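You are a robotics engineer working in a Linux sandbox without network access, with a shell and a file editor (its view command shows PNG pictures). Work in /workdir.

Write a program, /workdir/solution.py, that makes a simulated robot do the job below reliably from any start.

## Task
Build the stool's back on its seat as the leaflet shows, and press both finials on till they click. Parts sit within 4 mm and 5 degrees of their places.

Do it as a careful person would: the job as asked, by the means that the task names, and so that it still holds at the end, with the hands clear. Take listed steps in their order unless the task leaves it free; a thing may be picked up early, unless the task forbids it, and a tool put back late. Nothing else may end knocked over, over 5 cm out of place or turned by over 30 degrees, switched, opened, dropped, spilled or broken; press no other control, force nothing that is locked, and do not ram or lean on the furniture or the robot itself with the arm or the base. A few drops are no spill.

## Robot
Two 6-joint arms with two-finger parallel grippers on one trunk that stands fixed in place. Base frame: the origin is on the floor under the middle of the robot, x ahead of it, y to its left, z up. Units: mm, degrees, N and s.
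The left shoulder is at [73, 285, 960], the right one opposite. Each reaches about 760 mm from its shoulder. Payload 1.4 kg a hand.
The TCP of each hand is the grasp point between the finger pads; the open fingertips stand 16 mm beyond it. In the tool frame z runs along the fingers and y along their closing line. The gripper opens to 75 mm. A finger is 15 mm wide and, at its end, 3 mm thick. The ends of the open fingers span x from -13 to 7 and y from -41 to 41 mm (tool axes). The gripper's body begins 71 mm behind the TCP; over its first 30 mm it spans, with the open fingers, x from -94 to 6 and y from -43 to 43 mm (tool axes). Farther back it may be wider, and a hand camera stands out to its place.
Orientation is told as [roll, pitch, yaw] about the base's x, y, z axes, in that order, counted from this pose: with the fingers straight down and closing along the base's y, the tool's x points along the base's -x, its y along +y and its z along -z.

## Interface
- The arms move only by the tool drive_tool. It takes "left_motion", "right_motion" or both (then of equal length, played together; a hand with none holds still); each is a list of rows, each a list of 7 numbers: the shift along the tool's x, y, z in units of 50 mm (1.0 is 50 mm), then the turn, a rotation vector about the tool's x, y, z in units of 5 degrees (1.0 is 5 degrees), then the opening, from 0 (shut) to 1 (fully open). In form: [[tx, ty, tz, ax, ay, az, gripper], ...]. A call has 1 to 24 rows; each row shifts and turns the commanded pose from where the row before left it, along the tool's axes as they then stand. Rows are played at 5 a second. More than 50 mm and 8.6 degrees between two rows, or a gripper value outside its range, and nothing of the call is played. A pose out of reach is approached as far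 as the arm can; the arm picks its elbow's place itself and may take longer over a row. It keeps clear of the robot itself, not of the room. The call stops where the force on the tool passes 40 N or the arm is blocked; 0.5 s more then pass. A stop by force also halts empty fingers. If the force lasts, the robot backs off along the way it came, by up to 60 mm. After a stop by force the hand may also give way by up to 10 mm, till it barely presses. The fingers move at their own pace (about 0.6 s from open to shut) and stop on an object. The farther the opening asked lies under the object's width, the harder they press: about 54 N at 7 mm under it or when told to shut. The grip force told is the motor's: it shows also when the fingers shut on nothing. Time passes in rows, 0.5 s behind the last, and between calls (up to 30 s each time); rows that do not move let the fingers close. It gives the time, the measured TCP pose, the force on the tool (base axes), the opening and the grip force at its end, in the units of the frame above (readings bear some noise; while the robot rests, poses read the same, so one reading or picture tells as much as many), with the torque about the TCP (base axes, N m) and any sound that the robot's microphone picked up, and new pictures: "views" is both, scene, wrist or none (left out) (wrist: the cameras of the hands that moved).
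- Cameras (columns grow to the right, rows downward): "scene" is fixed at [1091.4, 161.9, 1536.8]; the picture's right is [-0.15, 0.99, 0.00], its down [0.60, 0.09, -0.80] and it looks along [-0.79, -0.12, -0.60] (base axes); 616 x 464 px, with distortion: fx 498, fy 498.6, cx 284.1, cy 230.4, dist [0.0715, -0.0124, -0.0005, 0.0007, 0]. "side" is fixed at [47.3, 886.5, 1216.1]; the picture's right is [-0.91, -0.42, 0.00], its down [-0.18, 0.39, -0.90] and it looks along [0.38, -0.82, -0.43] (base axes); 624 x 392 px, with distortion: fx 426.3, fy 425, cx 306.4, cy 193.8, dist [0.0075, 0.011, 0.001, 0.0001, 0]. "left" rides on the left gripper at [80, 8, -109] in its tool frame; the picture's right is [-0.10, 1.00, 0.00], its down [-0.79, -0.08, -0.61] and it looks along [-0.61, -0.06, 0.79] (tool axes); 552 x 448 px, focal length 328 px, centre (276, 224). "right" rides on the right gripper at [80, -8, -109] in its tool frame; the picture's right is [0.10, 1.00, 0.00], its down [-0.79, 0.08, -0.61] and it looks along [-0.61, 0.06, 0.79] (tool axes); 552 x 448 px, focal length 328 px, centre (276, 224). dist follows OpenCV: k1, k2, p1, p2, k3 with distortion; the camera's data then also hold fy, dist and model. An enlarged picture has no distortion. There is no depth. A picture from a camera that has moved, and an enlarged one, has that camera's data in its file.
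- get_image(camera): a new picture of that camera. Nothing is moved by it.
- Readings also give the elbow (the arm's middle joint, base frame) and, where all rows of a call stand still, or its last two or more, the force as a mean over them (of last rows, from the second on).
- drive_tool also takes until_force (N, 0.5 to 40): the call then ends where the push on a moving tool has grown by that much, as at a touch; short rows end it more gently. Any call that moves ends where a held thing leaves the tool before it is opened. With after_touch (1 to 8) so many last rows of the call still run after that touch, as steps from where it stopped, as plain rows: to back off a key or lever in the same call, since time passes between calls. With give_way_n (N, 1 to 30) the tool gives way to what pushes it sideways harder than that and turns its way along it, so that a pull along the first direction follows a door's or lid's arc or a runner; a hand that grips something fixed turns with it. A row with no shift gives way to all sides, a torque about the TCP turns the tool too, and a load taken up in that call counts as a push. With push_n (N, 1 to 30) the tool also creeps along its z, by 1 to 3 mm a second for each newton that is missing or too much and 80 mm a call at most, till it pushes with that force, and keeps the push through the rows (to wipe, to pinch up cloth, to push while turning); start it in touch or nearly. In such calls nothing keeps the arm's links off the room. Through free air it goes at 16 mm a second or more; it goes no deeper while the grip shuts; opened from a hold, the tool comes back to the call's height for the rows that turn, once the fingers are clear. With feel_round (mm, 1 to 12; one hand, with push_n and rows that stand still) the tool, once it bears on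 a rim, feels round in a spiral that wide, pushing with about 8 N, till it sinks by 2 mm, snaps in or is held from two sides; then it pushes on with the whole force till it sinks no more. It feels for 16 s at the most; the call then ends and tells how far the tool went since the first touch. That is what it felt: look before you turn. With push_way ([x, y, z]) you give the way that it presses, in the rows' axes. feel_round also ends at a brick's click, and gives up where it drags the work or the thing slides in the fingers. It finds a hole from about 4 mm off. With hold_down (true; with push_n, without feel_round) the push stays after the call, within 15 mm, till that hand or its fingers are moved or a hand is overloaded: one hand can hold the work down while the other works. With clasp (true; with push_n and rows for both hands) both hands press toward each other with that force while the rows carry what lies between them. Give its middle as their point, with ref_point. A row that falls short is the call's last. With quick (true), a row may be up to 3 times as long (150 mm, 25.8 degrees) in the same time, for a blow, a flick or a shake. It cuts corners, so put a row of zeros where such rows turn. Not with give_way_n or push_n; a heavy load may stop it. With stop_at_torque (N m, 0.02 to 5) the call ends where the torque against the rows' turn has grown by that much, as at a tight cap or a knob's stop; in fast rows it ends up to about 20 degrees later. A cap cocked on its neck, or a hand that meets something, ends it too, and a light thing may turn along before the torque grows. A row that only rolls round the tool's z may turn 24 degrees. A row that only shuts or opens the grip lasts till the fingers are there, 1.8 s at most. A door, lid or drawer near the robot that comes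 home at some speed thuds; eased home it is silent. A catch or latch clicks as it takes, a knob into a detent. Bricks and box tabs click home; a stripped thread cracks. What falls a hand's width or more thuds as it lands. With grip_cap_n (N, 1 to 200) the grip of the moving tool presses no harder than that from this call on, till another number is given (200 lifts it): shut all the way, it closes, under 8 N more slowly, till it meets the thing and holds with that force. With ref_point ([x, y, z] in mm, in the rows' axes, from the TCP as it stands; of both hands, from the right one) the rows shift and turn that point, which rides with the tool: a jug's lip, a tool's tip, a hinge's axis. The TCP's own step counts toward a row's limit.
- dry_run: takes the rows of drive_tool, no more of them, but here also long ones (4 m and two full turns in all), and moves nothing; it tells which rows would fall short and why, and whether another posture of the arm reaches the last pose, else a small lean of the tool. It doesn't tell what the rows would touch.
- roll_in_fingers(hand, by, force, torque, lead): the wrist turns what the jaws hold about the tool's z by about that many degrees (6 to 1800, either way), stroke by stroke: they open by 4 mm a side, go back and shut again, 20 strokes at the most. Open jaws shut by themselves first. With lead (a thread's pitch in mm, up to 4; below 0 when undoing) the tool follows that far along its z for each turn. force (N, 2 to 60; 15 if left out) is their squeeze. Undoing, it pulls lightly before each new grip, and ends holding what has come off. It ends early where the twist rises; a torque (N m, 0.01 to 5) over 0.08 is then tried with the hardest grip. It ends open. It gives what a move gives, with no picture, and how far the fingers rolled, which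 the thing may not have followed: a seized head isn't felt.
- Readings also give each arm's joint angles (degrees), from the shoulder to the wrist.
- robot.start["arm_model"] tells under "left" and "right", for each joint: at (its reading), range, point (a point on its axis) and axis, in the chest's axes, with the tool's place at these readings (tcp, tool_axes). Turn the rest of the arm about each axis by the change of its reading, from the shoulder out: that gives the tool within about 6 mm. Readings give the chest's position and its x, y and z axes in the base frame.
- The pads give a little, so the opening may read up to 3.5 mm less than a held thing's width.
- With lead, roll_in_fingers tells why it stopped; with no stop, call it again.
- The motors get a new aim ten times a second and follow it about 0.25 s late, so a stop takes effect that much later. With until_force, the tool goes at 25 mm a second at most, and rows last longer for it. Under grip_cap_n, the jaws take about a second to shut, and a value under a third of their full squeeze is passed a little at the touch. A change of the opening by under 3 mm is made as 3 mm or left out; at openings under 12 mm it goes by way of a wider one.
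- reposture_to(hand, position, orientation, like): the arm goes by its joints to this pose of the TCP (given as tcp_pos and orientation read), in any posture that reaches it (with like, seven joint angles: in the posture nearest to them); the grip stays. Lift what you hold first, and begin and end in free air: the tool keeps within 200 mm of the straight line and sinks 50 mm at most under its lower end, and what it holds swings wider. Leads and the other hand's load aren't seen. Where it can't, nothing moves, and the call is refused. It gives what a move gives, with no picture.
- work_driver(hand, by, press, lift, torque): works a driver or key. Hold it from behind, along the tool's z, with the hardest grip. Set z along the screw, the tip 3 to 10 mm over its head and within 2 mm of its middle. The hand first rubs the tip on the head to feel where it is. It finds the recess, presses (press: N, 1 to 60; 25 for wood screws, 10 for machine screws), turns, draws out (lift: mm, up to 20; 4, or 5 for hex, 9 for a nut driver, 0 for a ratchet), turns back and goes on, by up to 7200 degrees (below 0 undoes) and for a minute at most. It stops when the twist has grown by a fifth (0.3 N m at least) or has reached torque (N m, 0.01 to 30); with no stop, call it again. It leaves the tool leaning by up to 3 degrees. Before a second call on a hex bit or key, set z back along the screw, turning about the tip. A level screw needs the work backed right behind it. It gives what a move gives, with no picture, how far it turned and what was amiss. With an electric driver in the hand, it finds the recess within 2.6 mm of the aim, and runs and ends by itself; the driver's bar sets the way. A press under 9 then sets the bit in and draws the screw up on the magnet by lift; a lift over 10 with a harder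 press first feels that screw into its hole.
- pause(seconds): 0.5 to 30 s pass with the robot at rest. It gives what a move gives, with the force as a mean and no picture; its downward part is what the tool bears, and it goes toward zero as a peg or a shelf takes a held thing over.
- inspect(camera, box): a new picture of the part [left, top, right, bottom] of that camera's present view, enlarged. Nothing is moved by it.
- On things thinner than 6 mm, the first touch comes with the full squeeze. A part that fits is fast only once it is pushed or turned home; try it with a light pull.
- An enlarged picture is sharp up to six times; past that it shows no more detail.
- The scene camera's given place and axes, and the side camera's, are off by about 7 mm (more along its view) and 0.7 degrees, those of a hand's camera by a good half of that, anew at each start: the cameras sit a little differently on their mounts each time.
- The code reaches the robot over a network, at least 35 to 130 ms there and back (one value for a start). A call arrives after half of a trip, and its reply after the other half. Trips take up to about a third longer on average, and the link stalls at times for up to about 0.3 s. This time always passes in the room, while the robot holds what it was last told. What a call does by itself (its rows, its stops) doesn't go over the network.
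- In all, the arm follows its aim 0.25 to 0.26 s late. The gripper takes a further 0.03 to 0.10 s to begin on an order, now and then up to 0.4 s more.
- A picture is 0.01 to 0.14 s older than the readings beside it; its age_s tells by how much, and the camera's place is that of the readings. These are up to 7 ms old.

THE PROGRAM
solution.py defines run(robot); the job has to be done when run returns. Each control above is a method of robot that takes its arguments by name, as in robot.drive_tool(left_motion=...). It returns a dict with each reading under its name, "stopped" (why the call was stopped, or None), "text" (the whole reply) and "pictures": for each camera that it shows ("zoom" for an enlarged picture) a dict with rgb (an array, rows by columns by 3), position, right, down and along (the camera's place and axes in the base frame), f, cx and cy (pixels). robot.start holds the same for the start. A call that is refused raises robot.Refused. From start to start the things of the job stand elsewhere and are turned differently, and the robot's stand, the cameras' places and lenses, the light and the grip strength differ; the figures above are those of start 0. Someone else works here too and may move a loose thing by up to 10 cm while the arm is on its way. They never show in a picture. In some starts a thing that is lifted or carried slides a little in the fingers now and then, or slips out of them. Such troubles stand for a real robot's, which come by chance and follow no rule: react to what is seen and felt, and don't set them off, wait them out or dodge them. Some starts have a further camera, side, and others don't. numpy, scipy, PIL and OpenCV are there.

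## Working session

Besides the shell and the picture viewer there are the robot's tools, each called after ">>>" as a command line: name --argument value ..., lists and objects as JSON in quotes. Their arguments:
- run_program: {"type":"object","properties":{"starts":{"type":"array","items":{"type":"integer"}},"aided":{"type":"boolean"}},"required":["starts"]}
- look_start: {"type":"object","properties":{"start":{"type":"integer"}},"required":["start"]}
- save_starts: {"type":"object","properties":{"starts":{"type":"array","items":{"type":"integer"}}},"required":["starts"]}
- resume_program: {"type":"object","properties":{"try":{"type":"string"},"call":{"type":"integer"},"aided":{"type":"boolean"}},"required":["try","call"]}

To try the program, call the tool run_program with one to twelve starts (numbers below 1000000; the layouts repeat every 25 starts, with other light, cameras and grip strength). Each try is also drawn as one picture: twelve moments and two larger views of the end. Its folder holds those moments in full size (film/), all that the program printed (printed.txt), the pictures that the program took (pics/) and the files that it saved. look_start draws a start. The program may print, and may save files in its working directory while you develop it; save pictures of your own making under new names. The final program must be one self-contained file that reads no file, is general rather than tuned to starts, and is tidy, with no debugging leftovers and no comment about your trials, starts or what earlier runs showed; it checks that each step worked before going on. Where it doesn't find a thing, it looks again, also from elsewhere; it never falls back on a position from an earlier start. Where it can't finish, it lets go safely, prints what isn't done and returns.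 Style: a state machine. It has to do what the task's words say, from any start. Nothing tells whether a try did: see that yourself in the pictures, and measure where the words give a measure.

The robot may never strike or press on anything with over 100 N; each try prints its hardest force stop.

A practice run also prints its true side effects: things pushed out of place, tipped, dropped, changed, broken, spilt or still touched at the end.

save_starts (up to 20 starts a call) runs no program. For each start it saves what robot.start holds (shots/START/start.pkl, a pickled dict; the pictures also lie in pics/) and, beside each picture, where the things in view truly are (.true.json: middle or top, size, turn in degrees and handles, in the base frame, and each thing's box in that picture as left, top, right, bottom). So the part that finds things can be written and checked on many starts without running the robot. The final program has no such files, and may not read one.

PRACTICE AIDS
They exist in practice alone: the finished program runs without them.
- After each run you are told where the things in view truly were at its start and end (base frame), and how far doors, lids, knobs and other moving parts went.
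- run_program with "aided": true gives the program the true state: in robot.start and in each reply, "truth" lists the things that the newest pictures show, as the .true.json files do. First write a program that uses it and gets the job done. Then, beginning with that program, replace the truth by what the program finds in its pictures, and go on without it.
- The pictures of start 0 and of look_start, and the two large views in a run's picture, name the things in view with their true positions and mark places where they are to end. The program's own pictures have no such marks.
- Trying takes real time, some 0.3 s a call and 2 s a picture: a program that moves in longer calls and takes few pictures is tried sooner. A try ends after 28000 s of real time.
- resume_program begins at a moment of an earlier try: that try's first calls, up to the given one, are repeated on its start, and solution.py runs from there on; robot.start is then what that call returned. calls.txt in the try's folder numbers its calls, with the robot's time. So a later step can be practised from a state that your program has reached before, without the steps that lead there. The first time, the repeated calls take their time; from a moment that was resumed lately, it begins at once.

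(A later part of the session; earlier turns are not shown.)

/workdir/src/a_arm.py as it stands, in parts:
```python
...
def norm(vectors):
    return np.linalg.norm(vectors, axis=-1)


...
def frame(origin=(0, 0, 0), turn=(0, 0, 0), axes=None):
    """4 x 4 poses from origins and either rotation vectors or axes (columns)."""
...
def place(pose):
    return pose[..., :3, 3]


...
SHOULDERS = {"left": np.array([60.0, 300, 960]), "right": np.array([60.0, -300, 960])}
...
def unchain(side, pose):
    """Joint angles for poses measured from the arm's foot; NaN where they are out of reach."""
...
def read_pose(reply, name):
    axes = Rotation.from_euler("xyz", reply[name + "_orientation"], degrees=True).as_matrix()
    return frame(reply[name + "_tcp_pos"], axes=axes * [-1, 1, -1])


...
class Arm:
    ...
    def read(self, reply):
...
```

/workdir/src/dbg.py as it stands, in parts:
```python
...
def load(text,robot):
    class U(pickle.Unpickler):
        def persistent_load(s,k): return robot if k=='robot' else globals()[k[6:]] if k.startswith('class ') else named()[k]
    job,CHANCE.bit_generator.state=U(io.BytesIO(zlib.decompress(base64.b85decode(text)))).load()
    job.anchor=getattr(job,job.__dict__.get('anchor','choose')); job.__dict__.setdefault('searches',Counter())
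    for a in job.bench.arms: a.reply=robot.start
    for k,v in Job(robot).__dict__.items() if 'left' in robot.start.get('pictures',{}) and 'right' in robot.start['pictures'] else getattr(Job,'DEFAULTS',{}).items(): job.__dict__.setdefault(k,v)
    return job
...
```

```bash
cd /workdir && grep -v "fit group" runs/020_start2/printed.txt | cut -c1-220 | head -110
```

```text
FIND_SEAT #0 t=0 
LEARN #3 t=4 
left 7 zero [-1.1  0.2 -0.1 -0.6 -2.2 -1.8] foot [-348.9  201.5  192.3] lens [ 3.9  1.3 -3.7 -0.8 -0.5  0.2] sag [-0.  -0.3  0.2] white [115.3 100.4  84.4] 8:0.5 8:0.6 8:0.7 8:0.7 6:1.0 8:1.4 6:1.6
right 6 zero [-0.4  0.5  0.3  1.   0.2 -1.3] foot [-340.7 -400.1  196.6] lens [ 4.6 -3.7 -2.8 -0.6 -0.1  0.2] sag [ 0.1 -0.2  0.2] white [111.8 101.7  86.6] 8:0.5 8:0.3 7:1.0 8:0.7 8:1.2 7:1.3
SURVEY #46 t=71 
  boxes [('block 0', -47.0, -427.0, 154.0, -211.0), ('block 1', -104.0, -193.0, -29.0, -166.0)]
   pos [ 126.1 -394.6] pos [ 125.2 -253.8] spi [ 125.5 -324.4] spi [  54.6 -253.2] spi [ -16.7 -253.1] spi [ -15.7 -324. ] spi [  54.8 -395. ] spi [  54.4 -323.9] rai [ 46.6 307.7] 89 fin [ -26.5 -194.1] -31 fin [ -32.1 
TAKE #67 t=104 left spindle no. 5 at [ -16.7 -253.1   60.6] cost 5 tilt 54 head -52 -> spindle 6
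   fit spindle #72 l [ -13.9 -254.3  -14.3] moved [0.1 0.1 0.2] lean 0.7@87 yaw 0.2 q 0.52
   approach left 2 miss [ 0.3 -0.3  0.3] bias [-0.1 -0.1 -0.  -0.  -0.1  0. ]
FIT_IN #77 t=151 
   fit spindle #83 lr [85.3 95.4 20.7] moved [-2.  -1.  -1.7] lean 1.1@141 yaw 37.3 q 0.88
   approach left 3 miss [-0.5 -0.5  0.2] bias [-0.2 -0.4  0.2 -0.5  0.   0. ]
   fit spindle #88 lr [ 87.4 100.5   6.5] moved [0.6 1.4 0.2] lean 0.4@153 yaw 37.4 q 0.87
   sink: tcp off [-0.3  0.2 -0.2] turn [-0.2  0.   0.2] F [-0.5  0.7  4.1] w 16.3
CHECK #89 t=177 
   release: off [-0.3  0.2 -0.2] lean 0.2@76 yaw 37.7 F [-0.5  0.7  4.1] w 16.3
   fit spindle #93 lr [ 86.8  99.2 -19.1] moved [-0.5 -0.4  0.9] lean 0.4@-171 yaw 37.5 q 0.97
TAKE #93 t=181 right spindle no. 7 at [  54.8 -395.    60.6] cost 7 tilt 58 head 15 -> spindle 5
   fit spindle #96 r [  51.3 -392.1  -24.3] moved [ 1.1  0.2 -0.3] lean 0.8@71 yaw -0.9 q 0.87
   approach right 2 miss [-1.7 -0.3 -3.2] bias [-0.  -0.4 -0.1 -0.2 -0.1  0.2]
FIT_IN #101 t=206 
   fit spindle #109 rl [112.3  59.4  26.2] moved [ 0.5 -0.6  0.6] lean 1.7@68 yaw 37.7 q 0.78
   approach right 3 miss [ 0.  -0.5  0.8] bias [-0.  -0.  -0.  -0.5 -0.1  0. ]
   fit spindle #114 rl [116.2  63.9   6.4] moved [-0.1 -0.8 -0. ] lean 0.7@-125 yaw 37.4 q 0.78
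   approach right 2 miss [ 0.3 -0.1  1.2] bias [ 0.   0.1 -0.1 -0.5 -0.   0. ]
   fit spindle #118 rl [115.1  64.9   7.2] moved [-0.3 -0.   0.2] lean 0.3@-79 yaw 37.6 q 0.81
   sink: tcp off [-0.  -0.9 -0.1] turn [0.1 0.1 0. ] F [-2.4 -3.   4.3] w 16.3
CHECK #119 t=246 
   release: off [ 0.  -0.9 -0.1] lean 0.2@-47 yaw 37.5 F [-2.4 -3.   4.3] w 16.3
   fit spindle #123 rl [116.   64.6 -19.1] moved [0.1 0.  0.9] lean 0.6@173 yaw 37.5 q 0.95
TAKE #123 t=250 right spindle no. 4 at [  54.6 -253.2   60.6] cost 6 tilt 54 head 0 -> spindle 4
   fit spindle #126 r [  52.  -254.2  -20.2] moved [-0.2  0.7  0.1] lean 1.0@74 yaw 0.7 q 0.56
   approach right 2 miss [  2.2   1.7 -12.5] bias [ 0.4 -1.1 -1.3  0.7  0.8 -0.6]
FIT_IN #131 t=272 
   fit spindle #137 rl [137.7  21.9  37.8] moved [ 0.6  2.7 -1.2] lean 5.1@178 yaw 89.7 q 0.80
   approach right 3 miss [2.  1.  4.7] bias [ 0.4  0.7 -3.1  2.5  1.1 -0.4]
   fit spindle #142 rl [133.3  21.3  10.9] moved [ 0.  -2.1  0.3] lean 3.8@-155 yaw 90.1 q 0.72
   approach right 3 miss [-2.3 -1.  -6.8] bias [ 0.4  2.5 -4.9  4.3  1.2 -0.3]
   fit spindle #147 rl [126.6  21.    1. ] moved [-1.2 -0.2  1.8] lean 1.6@-141 yaw 90.3 q 0.65
   fit spindle #147 rl [126.6  21.3   1.9] moved [-1.2 -0.6  2.7] lean 1.9@-131 yaw 90.3 q 0.61
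   approach right 3 miss [-3.  -0.3 -6.5] bias [ 0.3  3.9 -6.7  6.1  1.2 -0.5]
   fit spindle #152 rl [126.9  21.2   0.5] moved [-0.5 -0.8  1. ] lean 0.7@-137 yaw 89.8 q 0.59
   fit spindle #152 rl [126.9  21.1   0.6] moved [-0.5 -1.2  1.1] lean 1.0@-125 yaw 89.8 q 0.58
   approach right 3 miss [ -3.5  -2.3 -14.5] bias [ 0.3  4.  -8.5  7.9  1.4 -0.2]
   fit spindle #157 rl [126.6  20.7  -7.5] moved [0.3 0.8 1. ] lean 0.1@53 yaw 90.1 q 0.55
   fit spindle #157 rl [126.7  23.1 -11.9] moved [ 0.3 -1.8 -3.5] lean 3.3@-89 yaw 90.1 q 0.65
   approach right 3 miss [-10.3 -11.1  -0.1] bias [  0.9   5.8 -10.3   8.6   2.1   0.9]
   fit spindle #162 rl [121.5  11.    5.7] moved [ 1.   0.8 -1. ] lean 2.3@56 yaw 90.4 q 0.82
   approach right 3 miss [-2.7 -4.1  8.3] bias [  1.3   7.6 -12.1   7.3   2.7   1.3]
   fit spindle #167 rl [127.9  18.1  15.2] moved [0.  0.5 0.9] lean 0.5@76 yaw 90.1 q 0.81
   approach right 3 miss [ 1.2 -0.5 12.4] bias [  1.6   9.3 -12.8   6.5   3.2   1.8]
   fit spindle #172 rl [130.5  21.3  18.5] moved [ 0.1  0.5 -0.2] lean 0.3@63 yaw 90.3 q 0.72
   sink: tcp off [ 0.3 -0.7 19.1] turn [-0.5  0.7  0.1] F [-5.2 -3.6  1.5] w 15.6
   approach right 3 miss [ 1.   0.1 14.4] bias [  1.7  10.9 -11.    4.7   3.6   1.6]
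   fit spindle #180 rl [131.5  22.5  20.7] moved [0.6 0.4 0.5] lean 0.3@5 yaw 90.2 q 0.79
   sink: tcp off [ 0.1 -1.7 26.7] turn [-0.5  0.7 -0.3] F [-2.7 -2.5  1. ] w 15.6
   approach right 3 miss [ 1.5  0.7 20.4] bias [ 1.9 12.  -9.2  2.9  4.   1.1]
   fit spindle #188 rl [131.8  23.3  26.1] moved [ 0.2  0.2 -0.2] lean 0.3@18 yaw 89.9 q 0.79
   sink: tcp off [ 1.1 -0.5 33.9] turn [-0.6  0.8 -0. ] F [0.5 0.3 2.1] w 15.6
   approach right 3 miss [ 0.2  0.5 20.8] bias [ 1.9 12.7 -7.4  1.1  4.1  1.3]
   fit spindle #196 rl [129.4  22.9  26. ] moved [-0.9  0.2 -0.7] lean 0.7@48 yaw 90.2 q 0.78
   sink: tcp off [-1.4 -1.6 18.9] turn [-1.   0.6 -0.4] F [-4.2 -3.   2. ] w 15.6
the spindle 4 does not go in
RECOVER #199 t=421 
FIT_IN #201 t=424 
   fit spindle #209 rl [132.8  23.9  36.6] moved [-0.4  2.4  0.1] lean 1.0@77 yaw 89.5 q 0.68
   approach right 3 miss [ 0.1  0.5 12.3] bias [ 1.9 12.8 -5.6 -0.7  4.4  1.4]
   fit spindle #214 rl [131.3  21.2  18.3] moved [ 1.1 -1.5  0.2] lean 0.7@36 yaw 90.2 q 0.78
   approach right 3 miss [-2.  -0.2  7.7] bias [ 1.9 13.4 -4.2 -2.5  4.4  1.2]
   fit spindle #219 rl [128.2  22.1  14.1] moved [0.3 0.1 0.3] lean 0.7@22 yaw 90.0 q 0.80
   approach right 3 miss [-0.2 -0.4  2.6] bias [ 1.9 13.9 -4.1 -3.4  4.5  1. ]
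   fit spindle #224 rl [129.6  21.9   8.8] moved [-0.3 -0.3  0.2] lean 0.2@-53 yaw 90.1 q 0.80
   sink: tcp off [-0.6  2.2  7.7] turn [ 0.4 -0.8 -0.3] F [-2.  -1.2  3.8] w 15.6
CHECK #225 t=475 
   release: off [-1.1  1.9  7.7] lean 0.9@-151 yaw 89.8 F [-2.  -1.2  3.8] w 15.6
   fit spindle #229 rl [130.3  22.  -20.1] moved [ 0.1  0.4 -0.1] lean 0.6@97 yaw 90.0 q 0.84
TAKE #229 t=479 right spindle no. 6 at [ -15.7 -324.    60.6] cost 6 tilt 54 head 45 -> spindle 3
   fit spindle #233 r [ -17.9 -323.3  -27.5] moved [-0.2 -0.5 -0.1] lean 0.7@68 yaw -0.4 q 0.85
   approach right 2 miss [28.8 -6.2 20.8] bias [ 3.1 13.5 -2.9 -4.6  5.7  0.4]
the spindle was not gripped
RECOVER #237 t=502 
TAKE #240 t=508 right spindle no. 8 at [  54.4 -323.9   60.6] cost 7 tilt 54 head 67 -> spindle 3
   fit spindle #243 r [  48.5 -325.7  -28.7] moved [-1.1  0.2 -0.1] lean 0.9@108 yaw -0.4 q 0.18
the spindle is not seen in front of the hand
RECOVER #243 t=513 
no way was found to move a spindle
RECOVER #246 t=520 
LOOK #249 t=527 
   fit spindle #255 rr [ -24.  -323.3  -31.8] moved [-12.   -1.8  -8.9] lean 3.1@-145 yaw -0.0 q 0.85
TAKE #255 t=533 right spindle no. 6 at [ -27.7 -325.9   51.7] cost 6 tilt 56 head 52 -> spindle 3
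   fit spindle #258 r [ -29.  -315.5  -34. ] moved [ 0.1 -0.1  0.2] lean 2.7@-152 yaw 2.3 q 0.87
   approach right 2 miss [150.5 -98.8  41.5] bias [ 4.3 12.3 -1.7 -5.8  6.9  1.6]
the spindle was not gripped
RECOVER #263 t=548 
the right arm cannot reach along the way
RECOVER #265 t=552 
the right arm cannot reach along the way
RECOVER #267 t=555 
LOOK #268 t=556 
   fit spindle #274 rr [ -24.  -323.3  -31.8] moved [0. 0. 0.] lean 3.1@-145 yaw -0.0 q 0.00
LOOK #274 t=564 
   fit spindle #282 rr [ 123.2 -129.9  -46.7] moved [ -0.5  -5.2 -22.7] lean 68.3@-95 yaw -94.5 q 0.58
   fit spindle #282 rr [ 112.9 -282.1   25. ] moved [-1.2  2.7  6.2] lean 98.1@88 yaw -92.5 q 0.53
LOOK #282 t=575 
   fit spindle #288 ll [  69.3 -118.5   17.3] moved [ 2.3 -6.1 -1.9] lean 96.8@107 yaw -81.6 q 0.13
   fit spindle #288 ll [32.1 44.1 12.7] moved [ 5.5 -4.8  9.3] lean 86.1@-79 yaw -87.1 q 0.07
the spindle is not where it was
RECOVER #288 t=585 
SEARCH #289 t=589 
```

```bash
cd /workdir && cat > dev/t16.py <<'E'
import sys,pickle,glob,re
D=glob.glob(f'/workdir/runs/{sys.argv[1]}*')[0]; L=pickle.load(open(D+'/log.pkl','rb'))
for n in range(int(sys.argv[2]),int(sys.argv[3])):
    e=L[n]; k=[k for k in e['kw'] if 'motion' in k]
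    r=e.get('reply',{})
    print(n,e['name'],k,len(e['kw'][k[0]]) if k else '', r.get('clock'), r.get('right_joint angles'))
    t=r.get('text','')
    print('    ',[l[:300] for l in t.split('\n') if not re.match(r'(left_|right_|clock|chest|truth)',l)][:4])
E
python dev/t16.py 020_start13 118 130; python dev/t16.py 020_start2 122 131
```

```text
118 drive_tool ['right_motion'] 12 239.8 [40.5, 55.7, 0.0, 79.8, -19.9, 78.9, -3.7]
     ["right joints allow a turn about the tool's z of: [120.0, -110.0]"]
119 get_image []  None None
     ['taken']
120 inspect []  None None
     ['1.92 times; it has an f, cx and cy of its own']
121 drive_tool ['right_motion'] 14 245.5 [17.8, 14.7, 0.0, 162.3, -53.7, 103.2, 14.8]
     ["right joints allow a turn about the tool's z of: [100.0, -130.0]"]
122 pause []  247.1 [17.7, 14.8, 0.0, 162.3, -54.7, 102.6, 14.4]
     []
123 get_image []  None None
     ['taken']
124 drive_tool ['right_motion'] 9 250.1 [15.8, 26.4, 0.0, 154.5, -58.9, 101.2, 12.1]
     ["right joints allow a turn about the tool's z of: [110.0, -130.0]"]
125 drive_tool ['right_motion'] 13 253.3 [15.6, 28.2, 0.0, 152.5, -59.7, 100.9, 11.7]
     ["right joints allow a turn about the tool's z of: [110.0, -130.0]"]
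126 drive_tool ['right_motion'] 14 256.7 [15.8, 27.6, 0.0, 151.3, -59.3, 101.3, 11.5]
     ["right joints allow a turn about the tool's z of: [110.0, -130.0]"]
127 drive_tool ['right_motion'] 3 258.6 [15.8, 27.8, 0.0, 151.3, -59.3, 101.3, 11.4]
     ["right joints allow a turn about the tool's z of: [110.0, -130.0]"]
128 drive_tool ['right_motion'] 13 261.8 [15.5, 22.5, 0.0, 152.4, -60.5, 101.0, 11.3]
     ["right joints allow a turn about the tool's z of: [100.0, -130.0]"]
129 drive_tool ['right_motion'] 15 265.9 [41.1, 58.4, 0.0, 67.6, -12.2, 92.8, 3.5]
     ["right joints allow a turn about the tool's z of: [110.0, -120.0]"]
122 get_image []  None None
     ['taken']
123 inspect []  None None
     ['1.89 times; it has an f, cx and cy of its own']
124 drive_tool ['right_motion'] 13 255.8 [30.4, 17.4, 0.0, 147.6, -39.7, 113.3, 21.5]
     ["right joints allow a turn about the tool's z of: [100.0, -140.0]"]
125 pause []  257.5 [30.4, 17.5, 0.0, 147.6, -40.2, 112.8, 21.2]
     []
126 get_image []  None None
     ['taken']
127 drive_tool ['right_motion'] 8 260.5 [28.1, 25.9, 0.0, 141.8, -43.2, 110.9, 18.1]
     ["right joints allow a turn about the tool's z of: [100.0, -140.0]"]
128 drive_tool ['right_motion'] 13 263.8 [27.3, 28.8, 0.0, 139.7, -43.9, 110.3, 17.9]
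     ["right joints allow a turn about the tool's z of: [100.0, -140.0]"]
129 drive_tool ['right_motion'] 14 267.2 [27.6, 27.6, 0.0, 139.1, -42.8, 110.9, 17.8]
     ["right joints allow a turn about the tool's z of: [100.0, -140.0]"]
130 drive_tool ['right_motion'] 3 268.6 [27.4, 27.7, 0.0, 139.1, -42.7, 111.2, 17.3]
     ["right joints allow a turn about the tool's z of: [100.0, -140.0]"]
```

```bash
cd /workdir && cat > dev/t17.py <<'E'
import sys,pickle,glob,re
import numpy as np
np.set_printoptions(precision=1,suppress=True,linewidth=200)
g={}; exec(open('/workdir/src/a_arm.py').read(),g); globals().update(g)
D=glob.glob(f'/workdir/runs/{sys.argv[1]}*')[0]; L=pickle.load(open(D+'/log.pkl','rb')); nm=sys.argv[4] if len(sys.argv)>4 else 'right'
side=1 if nm=='right' else -1
P=read_pose(L[0]['reply'],nm)
J=lambda P:unchain(side,frame(-SHOULDERS[nm])@P)
for n,e in enumerate(L):
    r=e.get('reply',{}); rows=e['kw'].get(nm+'_motion')
    if rows:
        for w in rows: P=P@frame(np.array(w[:3])*50,np.array(w[3:6])*5)
        if r.get('stopped'): P=read_pose(r,nm)
    if int(sys.argv[2])<=n<int(sys.argv[3]) and nm+'_tcp_pos' in r and (rows or e['name']=='pause'):
        M=read_pose(r,nm)
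        print(n,e['name'][:5],len(rows or []),'t %.1f'%r['clock'],'q',J(M),'aim-q',J(P)-J(M),'tcp',place(P)-place(M),'F',r.get(nm+'_mean force',r[nm+'_force']),'w',r[nm+'_width'],r.get('stopped') or '')
E
python dev/t17.py 020_start13 64 140
```

```text
65 drive 16 t 125.7 q [ 21.4   6.3 154.9 -35.9  88.9   1.8] aim-q [-0.   0.4 -1.2 -1.7 -0.4 -0.4] tcp [10.9  4.9  8.9] F [-3.3, -0.2, 1.7] w 42.9 
66 pause 0 t 127.3 q [ 21.5   6.2 154.6 -36.5  88.9   1.8] aim-q [-0.1  0.5 -0.9 -1.  -0.4 -0.5] tcp [7.2 3.2 4.9] F [-2.91, -0.63, 1.19] w 42.9 
68 drive 9 t 130.6 q [ 21.9  17.6 147.7 -41.2  89.5   1.7] aim-q [ 0.4  1.1 -0.8 -1.4  0.7 -0.4] tcp [6.  3.2 1.1] F [-2.66, -1.93, 2.28] w 42.9 
69 drive 13 t 133.8 q [ 21.9  21.  145.9 -43.   89.5   1.1] aim-q [ 0.6  0.8 -1.  -0.7  0.9  1. ] tcp [5.7 4.6 1.8] F [-2.53, -1.94, 2.76] w 42.9 
70 drive 14 t 137.2 q [ 22.3  20.6 145.8 -42.9  90.2   1.6] aim-q [ 0.4  1.  -1.1 -0.8  0.4  0.7] tcp [6.  4.6 1.4] F [-2.62, -2.42, 2.42] w 42.9 
71 drive 3 t 138.6 q [ 22.3  20.7 145.7 -42.9  90.2   2. ] aim-q [ 0.4  0.9 -1.  -0.8  0.4  0.2] tcp [5.8 4.1 1.4] F [-3.0, -1.92, 1.95] w 15.6 
72 drive 13 t 141.8 q [ 22.1   9.5 143.6 -29.8  90.    2. ] aim-q [ 0.3 -1.1 -1.   0.7  0.2  0.2] tcp [ 4.9  4.2 11.7] F [-0.18, -0.35, -3.39] w 15.6 
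73 drive 13 t 145.2 q [47.3 67.8 40.9 14.1 90.4  3.1] aim-q [ 0.3  1.6 -1.8  1.1  1.1  0.8] tcp [-0.5  0.7 -8.6] F [-7.7, -8.1, -0.4] w 15.6 
74 pause 0 t 146.8 q [47.3 67.8 40.7 14.6 90.7  3.2] aim-q [ 0.3  1.6 -1.5  0.7  0.9  0.6] tcp [-0.7  1.5 -9. ] F [-7.67, -8.58, -0.15] w 15.6 
76 pause 0 t 151.3 q [47.3 68.  40.4 14.8 90.7  3.2] aim-q [ 0.3  1.4 -1.3  0.5  0.9  0.6] tcp [-0.8  1.2 -9.1] F [-7.11, -8.04, 0.01] w 15.6 
79 drive 14 t 155.2 q [47.4 68.5 45.   9.  91.5  3.1] aim-q [ 0.5  1.6 -0.2 -0.7  0.8  0.5] tcp [ -3.2   2.1 -15.4] F [0.79, 0.57, 1.71] w 15.6 
80 drive 15 t 158.8 q [47.6 69.  44.7  9.1 92.   3. ] aim-q [ 0.4  1.4 -0.1 -0.8  0.4  0.5] tcp [ -2.9   2.1 -13.6] F [0.91, 0.24, 1.63] w 15.6 
83 drive 15 t 162.9 q [47.6 69.  43.7  9.8 91.4  2.9] aim-q [ 0.5  1.6 -0.4 -0.4  1.   0.5] tcp [ -3.1   1.6 -15.2] F [1.17, 0.8, 1.57] w 15.6 
84 drive 15 t 166.5 q [47.6 69.  43.6 10.3 91.7  2.8] aim-q [ 0.5  1.8 -0.4 -0.6  1.   0.7] tcp [ -2.9   2.3 -15.6] F [0.22, -0.21, 1.99] w 15.6 
87 drive 15 t 170.6 q [47.6 71.7 44.3  7.1 91.8  2.8] aim-q [ 0.2  2.5 -0.6  1.4  0.4  0.2] tcp [ -6.8  -5.4 -29. ] F [0.73, 0.97, 3.31] w 16.3 
88 drive 3 t 172.0 q [47.6 72.4 44.5  7.2 91.8  2.7] aim-q [ 0.2  1.7 -0.7  1.3  0.4  0.3] tcp [ -5.2  -3.1 -18.8] F [-3.68, -3.92, 2.44] w 43.3 
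89 drive 12 t 175.0 q [47.6 58.4 67.1 -1.1 91.7  2.7] aim-q [ 0.4 -2.1  0.4 -0.4  0.6  0.3] tcp [ 0.2  4.7 21.2] F [6.25, 6.44, -1.56] w 43.3 
92 drive 23 t 183.4 q [  1.2  16.  146.4 -42.2  90.2   2.3] aim-q [ 0.6  0.5  0.9 -2.1  0.9  1. ] tcp [-1.2  2.3 -1.4] F [0.3, -1.1, 2.5] w 43.3 
93 pause 0 t 185.0 q [  1.2  15.9 146.4 -43.2  90.3   2.4] aim-q [ 0.6  0.6  0.9 -1.2  0.9  0.9] tcp [-3.9  2.2 -5. ] F [0.54, -1.03, 2.81] w 43.3 
95 drive 9 t 188.5 q [  2.2  26.4 139.6 -46.3  92.4   2.4] aim-q [ 0.5  0.4 -0.6 -0.8  1.   0.2] tcp [5.2 1.5 2.9] F [-3.5, -1.02, 2.56] w 43.3 
96 drive 13 t 191.7 q [  2.2  29.  137.1 -46.8  92.4   2.1] aim-q [ 0.5  0.7 -0.6  1.   0.8  1. ] tcp [-0.3  2.3 -4.7] F [-4.01, -0.88, 2.42] w 43.3 
97 drive 3 t 193.2 q [  2.2  29.  137.1 -46.8  92.5   2.3] aim-q [ 0.5  0.7 -0.6  0.9  0.8  0.8] tcp [-0.5  2.2 -4.8] F [-3.75, -0.82, 2.24] w 14.4 
98 drive 13 t 196.4 q [  2.1  19.6 135.4 -35.5  92.4   2.2] aim-q [ 0.4 -1.7 -0.6  0.6  0.4  0.3] tcp [ 5.   2.4 14.9] F [-0.42, -0.11, -3.77] w 14.4 
99 drive 24 t 202.7 q [39.3 60.8 52.5  7.2 80.7 -2.9] aim-q [ 0.3  1.4 -2.1 -0.9 -0.3 -0.6] tcp [3.6 7.6 2.2] F [-8.4, -6.1, 0.5] w 14.4 
100 drive 2 t 203.7 q [41.5 65.5 48.8  6.3 80.3 -3.2] aim-q [ 0.3  1.  -1.3 -1.3 -0.5 -0.7] tcp [1.3 7.7 1.9] F [-8.1, -6.6, 0.1] w 14.4 
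101 pause 0 t 205.3 q [41.5 65.5 48.8  5.8 80.3 -3.4] aim-q [ 0.3  1.  -1.3 -0.7 -0.4 -0.4] tcp [0.2 6.8 0.7] F [-4.94, -4.15, 0.44] w 14.4 
103 pause 0 t 208.6 q [41.5 65.6 48.6  5.9 80.2 -3.5] aim-q [ 0.4  0.9 -1.1 -0.8 -0.3 -0.3] tcp [0.1 6.7 0.6] F [-4.62, -3.95, 0.3] w 14.4 
106 drive 14 t 212.5 q [41.5 66.5 52.2 -1.1 80.1 -4. ] aim-q [ 0.4  1.5  0.4 -0.9  0.9  0.9] tcp [ -3.8   1.1 -17.9] F [0.21, -0.27, 2.14] w 14.4 
107 drive 15 t 216.2 q [41.6 66.8 52.3 -1.2 80.2 -3.9] aim-q [ 0.3  1.5  0.3 -1.   0.7  0.8] tcp [ -3.    0.9 -16.5] F [-0.08, -0.34, 1.85] w 14.4 
108 drive 15 t 219.8 q [41.5 66.9 52.3 -1.8 80.2 -3.8] aim-q [ 0.3  1.5  0.3 -0.6  0.6  0.7] tcp [ -4.1   0.1 -18.2] F [0.7, 0.13, 2.23] w 14.4 
111 drive 15 t 223.9 q [41.5 67.3 50.6  0.5 79.7 -3.5] aim-q [ 0.4  1.7  0.5 -1.2  0.9  0.6] tcp [ -3.    0.2 -19.6] F [0.61, 0.13, 2.03] w 14.4 
112 drive 15 t 227.5 q [41.4 67.8 50.4  0.1 80.  -3.7] aim-q [ 0.4  1.4  0.7 -1.   0.8  0.7] tcp [ -4.1  -0.1 -18.8] F [0.68, 0.57, 1.63] w 14.4 
113 drive 15 t 231.1 q [41.4 67.6 50.7  0.3 79.9 -3.6] aim-q [ 0.4  1.5  0.6 -1.2  0.8  0.6] tcp [ -3.7   0.2 -18.9] F [0.76, -0.1, 2.03] w 14.4 
116 drive 15 t 235.2 q [41.5 70.3 51.3 -2.7 80.  -3.6] aim-q [ 0.2  2.4 -0.1  1.6  0.6 -0.1] tcp [ -8.4  -6.3 -32.7] F [-1.42, -1.56, 4.29] w 15.4 
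117 drive 3 t 236.7 q [41.4 70.1 51.2 -2.7 79.9 -3.6] aim-q [ 0.3  2.6 -0.1  1.6  0.6 -0. ] tcp [ -9.1  -6.3 -34.9] F [0.43, 0.28, 0.24] w 43.1 
118 drive 12 t 239.8 q [ 40.5  55.7  79.8 -19.9  78.9  -3.7] aim-q [-0.  -0.8 -5.8  8.3  0.2 -0.5] tcp [ 6.5  4.  22.9] F [5.25, 5.44, -2.72] w 43.3 
121 drive 14 t 245.5 q [ 17.8  14.6 162.2 -53.6 103.2  14.8] aim-q [  1.7 -10.6  -4.6  17.1   1.8  -1.3] tcp [ 5.3  5.8 30.5] F [-2.1, 0.5, 3.3] w 43.3 
122 pause 0 t 247.1 q [ 17.7  14.9 162.3 -54.8 102.5  14.3] aim-q [  1.7 -10.9  -4.7  18.3   2.5  -0.8] tcp [ 3.3  3.7 28.6] F [-2.0, 0.84, 3.02] w 43.3 
124 drive 9 t 250.1 q [ 15.9  26.5 154.5 -58.9 101.3  12.1] aim-q [  1.4 -10.2  -3.3  16.9   2.9  -1.3] tcp [ 1.5  0.5 27.6] F [-1.55, 0.25, -0.94] w 43.3 
125 drive 13 t 253.3 q [ 15.5  28.2 152.5 -59.6 100.9  11.7] aim-q [ 1.  -8.5 -3.3 14.6  1.8 -1.2] tcp [ 4.4  1.9 24.3] F [-7.65, -0.17, 7.72] w 43.1 
126 drive 14 t 256.7 q [ 15.8  27.5 151.3 -59.2 101.3  11.6] aim-q [ 1.3 -8.4 -2.7 14.8  2.  -1.5] tcp [-1.5  1.7 21.1] F [-2.9, -0.22, 2.76] w 43.3 
127 drive 3 t 258.6 q [ 15.8  27.9 151.3 -59.4 101.3  11.3] aim-q [ 1.3 -8.8 -2.7 15.   2.  -1.3] tcp [-1.1  2.2 22.8] F [-2.36, -0.41, 2.97] w 14.1 
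128 drive 13 t 261.8 q [ 15.5  22.5 152.4 -60.6 101.   11.3] aim-q [  1.4 -10.2  -3.4  16.8   1.8  -0.6] tcp [-0.4  4.4 29.4] F [1.95, 0.64, -4.2] w 13.7 
129 drive 15 t 265.9 q [ 41.1  58.4  67.6 -12.1  92.8   3.5] aim-q [  0.    4.4 -10.4  10.7   0.   -0.9] tcp [ 5.6  4.1 -8.1] F [-7.4, -5.8, 0.6] w 13.7 
130 pause 0 t 267.5 q [ 41.1  58.4  67.7 -12.2  92.8   3.4] aim-q [  0.    4.4 -10.5  10.8   0.   -0.8] tcp [ 5.4  4.2 -8.2] F [-6.93, -5.33, 0.76] w 13.7 
132 pause 0 t 271.0 q [ 41.1  58.4  67.6 -12.2  92.8   3.4] aim-q [  0.    4.3 -10.4  10.8   0.   -0.8] tcp [ 5.1  4.2 -8.3] F [-6.76, -5.18, 0.94] w 13.7 
135 drive 17 t 275.8 q [ 41.4  61.   78.  -36.9  93.4   1.9] aim-q [ 0.5  1.7 -3.8  6.9  1.3  0.5] tcp [ -1.8   1.9 -18.2] F [-1.64, -2.06, 4.58] w 13.7 
136 drive 15 t 279.4 q [ 41.1  60.9  78.  -35.9  93.2   2. ] aim-q [ 0.5  2.4 -4.3  6.5  1.1  0.6] tcp [ -0.7   3.  -20.2] F [-6.01, -5.56, 7.02] w 13.7 
137 drive 15 t 283.0 q [ 40.7  61.1  77.5 -35.   92.8   2.1] aim-q [ 0.6  2.8 -4.4  6.2  1.3  0.8] tcp [ -1.4   3.4 -23.2] F [-7.31, -6.79, 8.55] w 13.7 
```

```bash
cd /workdir && cat > dev/t18.py <<'E'
import sys,pickle,glob,re
import numpy as np
np.set_printoptions(precision=1,suppress=True,linewidth=200)
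g={}; exec(open('/workdir/src/a_arm.py').read(),g); globals().update(g)
for D in sorted(glob.glob(f'/workdir/runs/{sys.argv[1]}*')):
  L=pickle.load(open(D+'/log.pkl','rb'))
  for nm in ('left','right'):
    side=1 if nm=='right' else -1
    P=read_pose(L[0]['reply'],nm); J=lambda P:unchain(side,frame(-SHOULDERS[nm])@P); show=0; last=''
    for n,e in enumerate(L):
        r=e.get('reply',{}); rows=e['kw'].get(nm+'_motion')
        if not rows: continue
        for w in rows: P=P@frame(np.array(w[:3])*50,np.array(w[3:6])*5)
        if r.get('stopped'): P=read_pose(r,nm)
        M=read_pose(r,nm); d=place(P)-place(M)
        line='%s %s %d rows %d grip %.2f cap %s aim-q %s tcp %s |%.1f| F %s w %.1f %s'%(D[-11:],nm,n,len(rows),rows[-1][6],e['kw'].get('grip_cap_n'),J(P)-J(M),d,norm(d),np.array(r.get(nm+'_mean force',r[nm+'_force'])),r[nm+'_width'],r.get('stopped') or '')
        if norm(d)>float(sys.argv[2]): 
            if not show: print(); print(last)
            show=3
        if show: print(line); show-=1
        last=line
E
python dev/t18.py 020_start18 27 | head -90
```

```text
020_start18 left 318 rows 3 grip 0.00 cap 200 aim-q [ 0.3  1.2  0.4 -0.2  0.7  0.5] tcp [ -5.1  -3.5 -12. ] |13.5| F [-0.8 -0.   4.2] w 30.0 
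020_start18 left 319 rows 14 grip 0.00 cap None aim-q [ 0.1 -2.5 -1.4  1.  -0.7  0. ] tcp [ 9.7  2.5 27.1] |28.9| F [ 0.1  0.3 -4.9] w 30.0 
020_start18 left 322 rows 20 grip 0.00 cap None aim-q [-0.4  0.7 -2.1 -1.3 -0.9  0.1] tcp [11.5 -2.1  8.2] |14.3| F [-8.4  2.3 -4.5] w 30.0 
020_start18 left 328 rows 13 grip 0.00 cap None aim-q [ 0.2 -1.8  0.7 -1.1  0.9  0.2] tcp [ 2.  -0.1 13.4] |13.5| F [ 8.6 -1.8  2.2] w 30.0 

020_start18 left 330 rows 13 grip 0.00 cap None aim-q [ 0.2 -2.2  0.5 -1.9 -0.5  0.8] tcp [ 3.9 -4.8 19.5] |20.4| F [ 7.4 -1.4  0.8] w 30.0 
020_start18 left 333 rows 13 grip 0.00 cap None aim-q [ 0.2 -2.5 -0.3 -1.4 -0.6  0.7] tcp [ 4.3 -5.3 26.5] |27.4| F [ 8.3 -1.5  0.3] w 30.0 
020_start18 left 334 rows 13 grip 0.00 cap None aim-q [ 0.3 -2.6  0.4 -1.9 -0.4  0.8] tcp [ 3.4 -5.5 24.5] |25.3| F [ 8.7 -2.   0.2] w 30.0 
020_start18 left 337 rows 13 grip 0.00 cap None aim-q [ 0.4 -2.5 -0.2 -1.5 -0.4  0.9] tcp [ 3.3 -6.  25.6] |26.5| F [ 9.  -1.3  0.6] w 30.0 

020_start18 left 396 rows 11 grip 0.00 cap 200 aim-q [ 0.  -0.   0.8  0.1  0.  -0.3] tcp [-3.3  1.1 -4.2] |5.4| F [ 4.8 -1.5  4.2] w 28.1 
020_start18 left 397 rows 12 grip 0.00 cap None aim-q [ 0.   3.8  2.6  3.9  0.3 -0.4] tcp [-27.7   9.5 -43.4] |52.4| F [-1.7  1.6 10.8] w 28.1 
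020_start18 left 398 rows 6 grip 0.00 cap None aim-q [ 0.   4.9  3.6  5.   0.3 -0.4] tcp [-37.6  12.4 -55.5] |68.2| F [-0.3 -0.1 15.1] w 28.1 
020_start18 left 399 rows 6 grip 0.00 cap None aim-q [-0.1  6.1  4.2  6.4  0.1 -0.5] tcp [-48.   15.9 -66.5] |83.6| F [-1.2 -0.3 18.4] w 28.1 
020_start18 left 400 rows 20 grip 0.00 cap None aim-q [-0.1 -0.5 -0.2 -0.1 -0.3 -0.3] tcp [ 1.1 -0.4  5.4] |5.5| F [ 2.1 -1.   0.6] w 28.1 
020_start18 left 401 rows 3 grip 0.75 cap 200 aim-q [-0.1 -0.6 -0.2 -0.1 -0.3 -0.4] tcp [ 0.9 -0.3  5.4] |5.5| F [ 3.7 -0.9  0.9] w 56.2 

020_start18 right 81 rows 15 grip 0.00 cap None aim-q [ 0.4  1.3  1.  -1.3  0.7  0.5] tcp [ -4.5  -0.6 -17.7] |18.2| F [ 0.6 -0.   1.8] w 15.6 
020_start18 right 84 rows 14 grip 0.00 cap 4 aim-q [ 0.2  2.1  0.9  0.6 -0.   0.3] tcp [-10.5  -7.4 -31. ] |33.6| F [ 0.1 -0.3  3.6] w 16.4 
020_start18 right 85 rows 3 grip 0.57 cap 200 aim-q [ 0.1  1.4  0.9  0.6 -0.2  0.3] tcp [ -9.1  -6.  -23.8] |26.2| F [-0.2 -0.4  2.4] w 43.3 
020_start18 right 86 rows 12 grip 0.57 cap None aim-q [ 0.3 -1.9  0.8 -1.   0.5  0.2] tcp [ 1.2  3.6 17.7] |18.1| F [ 5.2  4.8 -1.5] w 43.3 

020_start18 right 113 rows 15 grip 0.00 cap None aim-q [ 0.4  1.2  0.8 -1.1  0.5  0.7] tcp [ -4.5   0.6 -15.2] |15.9| F [ 0.6 -0.1  2. ] w 15.6 
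020_start18 right 116 rows 15 grip 0.00 cap 4 aim-q [0.2 2.  0.7 0.6 0.1 0.2] tcp [-10.2  -5.  -28.7] |30.9| F [-1.9 -1.2  3.8] w 16.4 
020_start18 right 117 rows 3 grip 0.57 cap 200 aim-q [ 0.1  1.4  0.2  0.7 -0.1  0.1] tcp [ -6.7  -3.3 -18.5] |20.0| F [-0.2 -0.6  2.3] w 43.3 
020_start18 right 118 rows 12 grip 0.57 cap None aim-q [-0.2 -2.1  0.8 -0.8 -0.5 -0. ] tcp [ 2.5  1.5 19.2] |19.4| F [ 5.4  4.3 -2. ] w 43.3 

020_start18 right 141 rows 15 grip 0.00 cap None aim-q [ 0.3  1.3  0.6 -1.1  0.8  0.6] tcp [ -2.6   0.9 -16.7] |17.0| F [0.7 0.  1.6] w 15.6 
020_start18 right 144 rows 15 grip 0.00 cap 4 aim-q [ 0.1  2.2  0.6 -0.2  0.6  0.2] tcp [ -6.8  -3.8 -27.8] |28.9| F [-3.9 -2.6  3.9] w 16.4 
020_start18 right 145 rows 3 grip 0.57 cap 200 aim-q [ 0.1  2.2  0.8 -0.3  0.6  0.3] tcp [ -7.4  -3.9 -29.3] |30.5| F [3.  1.2 0.2] w 43.3 
020_start18 right 146 rows 12 grip 0.57 cap None aim-q [-0.3 -2.1  1.1  0.4 -0.9 -0.3] tcp [-1.4 -2.2 14.9] |15.1| F [ 7.1  4.1 -1.5] w 43.3 
020_start18 right 149 rows 24 grip 0.57 cap None aim-q [-0.2  0.4 -0.8 -2.7 -1.2 -0.7] tcp [13.   2.6  9.8] |16.4| F [-2.3  0.4  1.3] w 43.3 

020_start18 right 166 rows 15 grip 0.00 cap None aim-q [ 0.3  1.4  0.4 -0.8  0.4  0.4] tcp [ -3.4   0.5 -15.1] |15.5| F [ 0.5 -0.4  2. ] w 15.6 
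020_start18 right 169 rows 14 grip 0.00 cap 4 aim-q [ 0.1  2.1  0.6  0.3  0.2 -0.1] tcp [ -8.8  -4.2 -26. ] |27.8| F [-1.7 -1.1  3.8] w 16.4 
020_start18 right 170 rows 3 grip 0.57 cap 200 aim-q [ 0.1  1.2  0.6  0.2  0.3 -0. ] tcp [ -6.6  -3.2 -17. ] |18.5| F [-0.7 -0.6  2.2] w 43.3 
020_start18 right 171 rows 12 grip 0.57 cap None aim-q [-0.4 -1.7  0.8 -0.5 -1.  -0.4] tcp [ 1.3 -1.6 12.7] |12.9| F [ 5.5  2.9 -1.7] w 43.3 

020_start18 right 218 rows 13 grip 0.00 cap None aim-q [ 0.3  1.2  0.7 -1.4  0.6  0.4] tcp [ -3.    0.8 -12.5] |12.8| F [-0.1 -0.7  2.2] w 15.2 
020_start18 right 221 rows 14 grip 0.00 cap 4 aim-q [0.  2.3 0.9 1.2 0.5 0. ] tcp [-12.6  -7.5 -31.7] |35.0| F [-1.3 -0.7  4.5] w 16.0 
020_start18 right 222 rows 3 grip 0.57 cap 200 aim-q [0.  1.1 0.4 0.9 0.3 0. ] tcp [ -7.   -4.4 -16.1] |18.1| F [-0.2 -0.5  2.5] w 42.9 
020_start18 right 223 rows 12 grip 0.57 cap None aim-q [-0.1 -1.4  0.4 -0.5 -0.3 -0.2] tcp [ 2.1  0.8 12.3] |12.5| F [ 4.6  2.6 -2. ] w 42.9 

020_start18 right 277 rows 15 grip 0.00 cap None aim-q [ 0.4  1.2  0.6 -1.4  0.9  0.3] tcp [ -2.2   0.4 -12.7] |12.9| F [0.9 0.5 1.6] w 23.4 
020_start18 right 280 rows 14 grip 0.00 cap 4 aim-q [ 0.   3.   0.8 -1.  -1.4 -0. ] tcp [ -6.8  -3.5 -36.6] |37.4| F [-1.2 -1.2  1.3] w 24.2 
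020_start18 right 281 rows 3 grip 0.67 cap 200 aim-q [ 0.   2.9  0.9 -1.1 -1.3 -0.1] tcp [ -6.8  -3.5 -36.3] |37.1| F [-1.  -1.5  1.7] w 50.3 
020_start18 right 282 rows 12 grip 0.67 cap None aim-q [ 0.4 -0.8  2.1 -0.7  0.1  0.2] tcp [-5.9 -2.6 -4.6] |8.0| F [ 4.5  7.  -1.2] w 50.3 
020_start18 right 285 rows 15 grip 0.67 cap None aim-q [-0.5  3.4 -2.2 -1.3 -1.1 -1.6] tcp [ 10.8   0.1 -10.2] |14.9| F [-4.1  0.1  0.8] w 50.3 

020_start18 right 301 rows 15 grip 0.00 cap None aim-q [ 0.1  3.1  0.2 -1.9  0.1 -0.1] tcp [ -1.5  -0.3 -21. ] |21.1| F [ 0.3 -0.1  2.2] w 22.6 
020_start18 right 304 rows 14 grip 0.00 cap 4 aim-q [-0.2  3.7  0.3 -0.2 -0.7 -0.6] tcp [ -8.9  -5.2 -31.8] |33.4| F [-0.2 -0.5  3.6] w 23.8 
020_start18 right 305 rows 3 grip 0.67 cap 200 aim-q [-0.3  3.2  0.4 -0.4 -0.7 -0.7] tcp [ -7.7  -5.  -27.3] |28.8| F [ 0.1 -0.2  2.3] w 49.5 
020_start18 right 306 rows 11 grip 0.67 cap None aim-q [ 0.   1.   0.6  0.2 -0.1 -0.6] tcp [ -5.3  -2.8 -11.7] |13.2| F [ 3.8  1.2 -2.5] w 49.5 
020_start18 right 320 rows 13 grip 0.67 cap None aim-q [ 1.1  1.1 -1.2  0.4  0.8 -0.5] tcp [4.  2.1 0.9] |4.6| F [-1.3  0.7 -3.3] w 49.5 

020_start18 right 403 rows 13 grip 1.00 cap None aim-q [-0.   3.7 -2.4 -0.8 -0.6 -1.6] tcp [  6.7   1.9 -20.9] |22.1| F [-9.5 -1.9 -1.1] w 74.9 
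020_start18 right 406 rows 10 grip 0.75 cap None aim-q [-0.3  4.  -1.6 -0.2 -0.9 -2.3] tcp [ -2.3  -2.  -31.9] |32.0| F [ 0.5 -0.2  1.5] w 56.2 
020_start18 right 409 rows 10 grip 0.75 cap None aim-q [ 0.3  4.9 -4.7  3.2  0.3 -1. ] tcp [ -6.9   1.2 -31.2] |32.0| F [-9.3 -1.5  1.8] w 56.2 
020_start18 right 410 rows 14 grip 0.75 cap None aim-q [ 0.4  6.  -6.7  3.8  0.6 -0.6] tcp [ -7.2   0.9 -32.3] |33.1| F [-10.2  -2.1   1.9] w 56.2 
020_start18 right 411 rows 14 grip 0.75 cap None aim-q [ 0.5  6.1 -6.7  4.   1.  -0.3] tcp [ -8.7   1.  -34. ] |35.1| F [-8.6 -2.3  1.9] w 56.2 
020_start18 right 412 rows 3 grip 0.00 cap 200 aim-q [ 0.4  5.  -4.5  2.8  0.6 -0.9] tcp [ -9.6   0.7 -33.6] |35.0| F [-4.  -1.5  2.8] w 28.1 
020_start18 right 413 rows 13 grip 0.00 cap None aim-q [ 0.2  1.9 -6.   3.   0.4 -1. ] tcp [ 6.6  1.7 12.3] |14.0| F [-0.4 -0.1 -3.3] w 28.1 
020_start18 right 414 rows 24 grip 0.00 cap None aim-q [ 0.1  2.2  1.3 -1.8  1.4 -1.8] tcp [  2.9  -2.5 -18.4] |18.8| F [-0.4  0.1  0.7] w 28.1 

020_start18 right 415 rows 6 grip 0.00 cap None aim-q [ 0.1  2.   1.8 -2.1  0.8 -1.8] tcp [ -2.   -6.2 -17.8] |19.0| F [0.1 0.4 1.1] w 28.1 
020_start18 right 417 rows 12 grip 0.00 cap None aim-q [-0.4  2.7  2.2 -3.8 -1.1 -1.3] tcp [ -4.3  -8.  -28. ] |29.4| F [-0.5  2.7  5.1] w 28.1 
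020_start18 right 418 rows 8 grip 0.00 cap None aim-q [-0.1  2.8  0.7 -3.1  0.  -1.1] tcp [ -0.1  -2.5 -22.5] |22.7| F [-1.9 -4.   3.5] w 28.1 
020_start18 right 419 rows 8 grip 0.00 cap None aim-q [-0.1  2.7  0.7 -3.1  0.  -1.2] tcp [ -0.1  -2.3 -22.4] |22.6| F [-2.8 -4.8  3.4] w 28.1 

020_start18 right 452 rows 12 grip 0.00 cap 200 aim-q [ 0.1  1.9  2.  -0.9  0.4 -0.9] tcp [ -3.7  -2.7 -25.9] |26.2| F [4.6 2.4 5.8] w 28.5 
020_start18 right 453 rows 11 grip 0.00 cap None aim-q [ 0.2  6.2  2.5  3.9  0.3 -0.8] tcp [-28.  -14.  -65.6] |72.7| F [ 1.1 -0.7 12.6] w 28.5 
020_start18 right 454 rows 6 grip 0.00 cap None aim-q [ 0.2  7.6  3.2  4.9 -0.1 -0.8] tcp [-37.  -17.8 -78.8] |88.8| F [ 0.9  0.2 16.8] w 28.5 
020_start18 right 455 rows 17 grip 0.00 cap None aim-q [ 0.2  1.7 -0.3 -0.8  0.2 -0.8] tcp [  3.3   3.  -11.6] |12.4| F [-4.8 -2.  -3. ] w 28.5 
020_start18 right 456 rows 3 grip 0.75 cap 200 aim-q [ 0.2  1.7 -0.2 -0.9  0.1 -0.8] tcp [  3.3   2.7 -11.8] |12.5| F [-3.  -1.5 -1.8] w 56.2 
```

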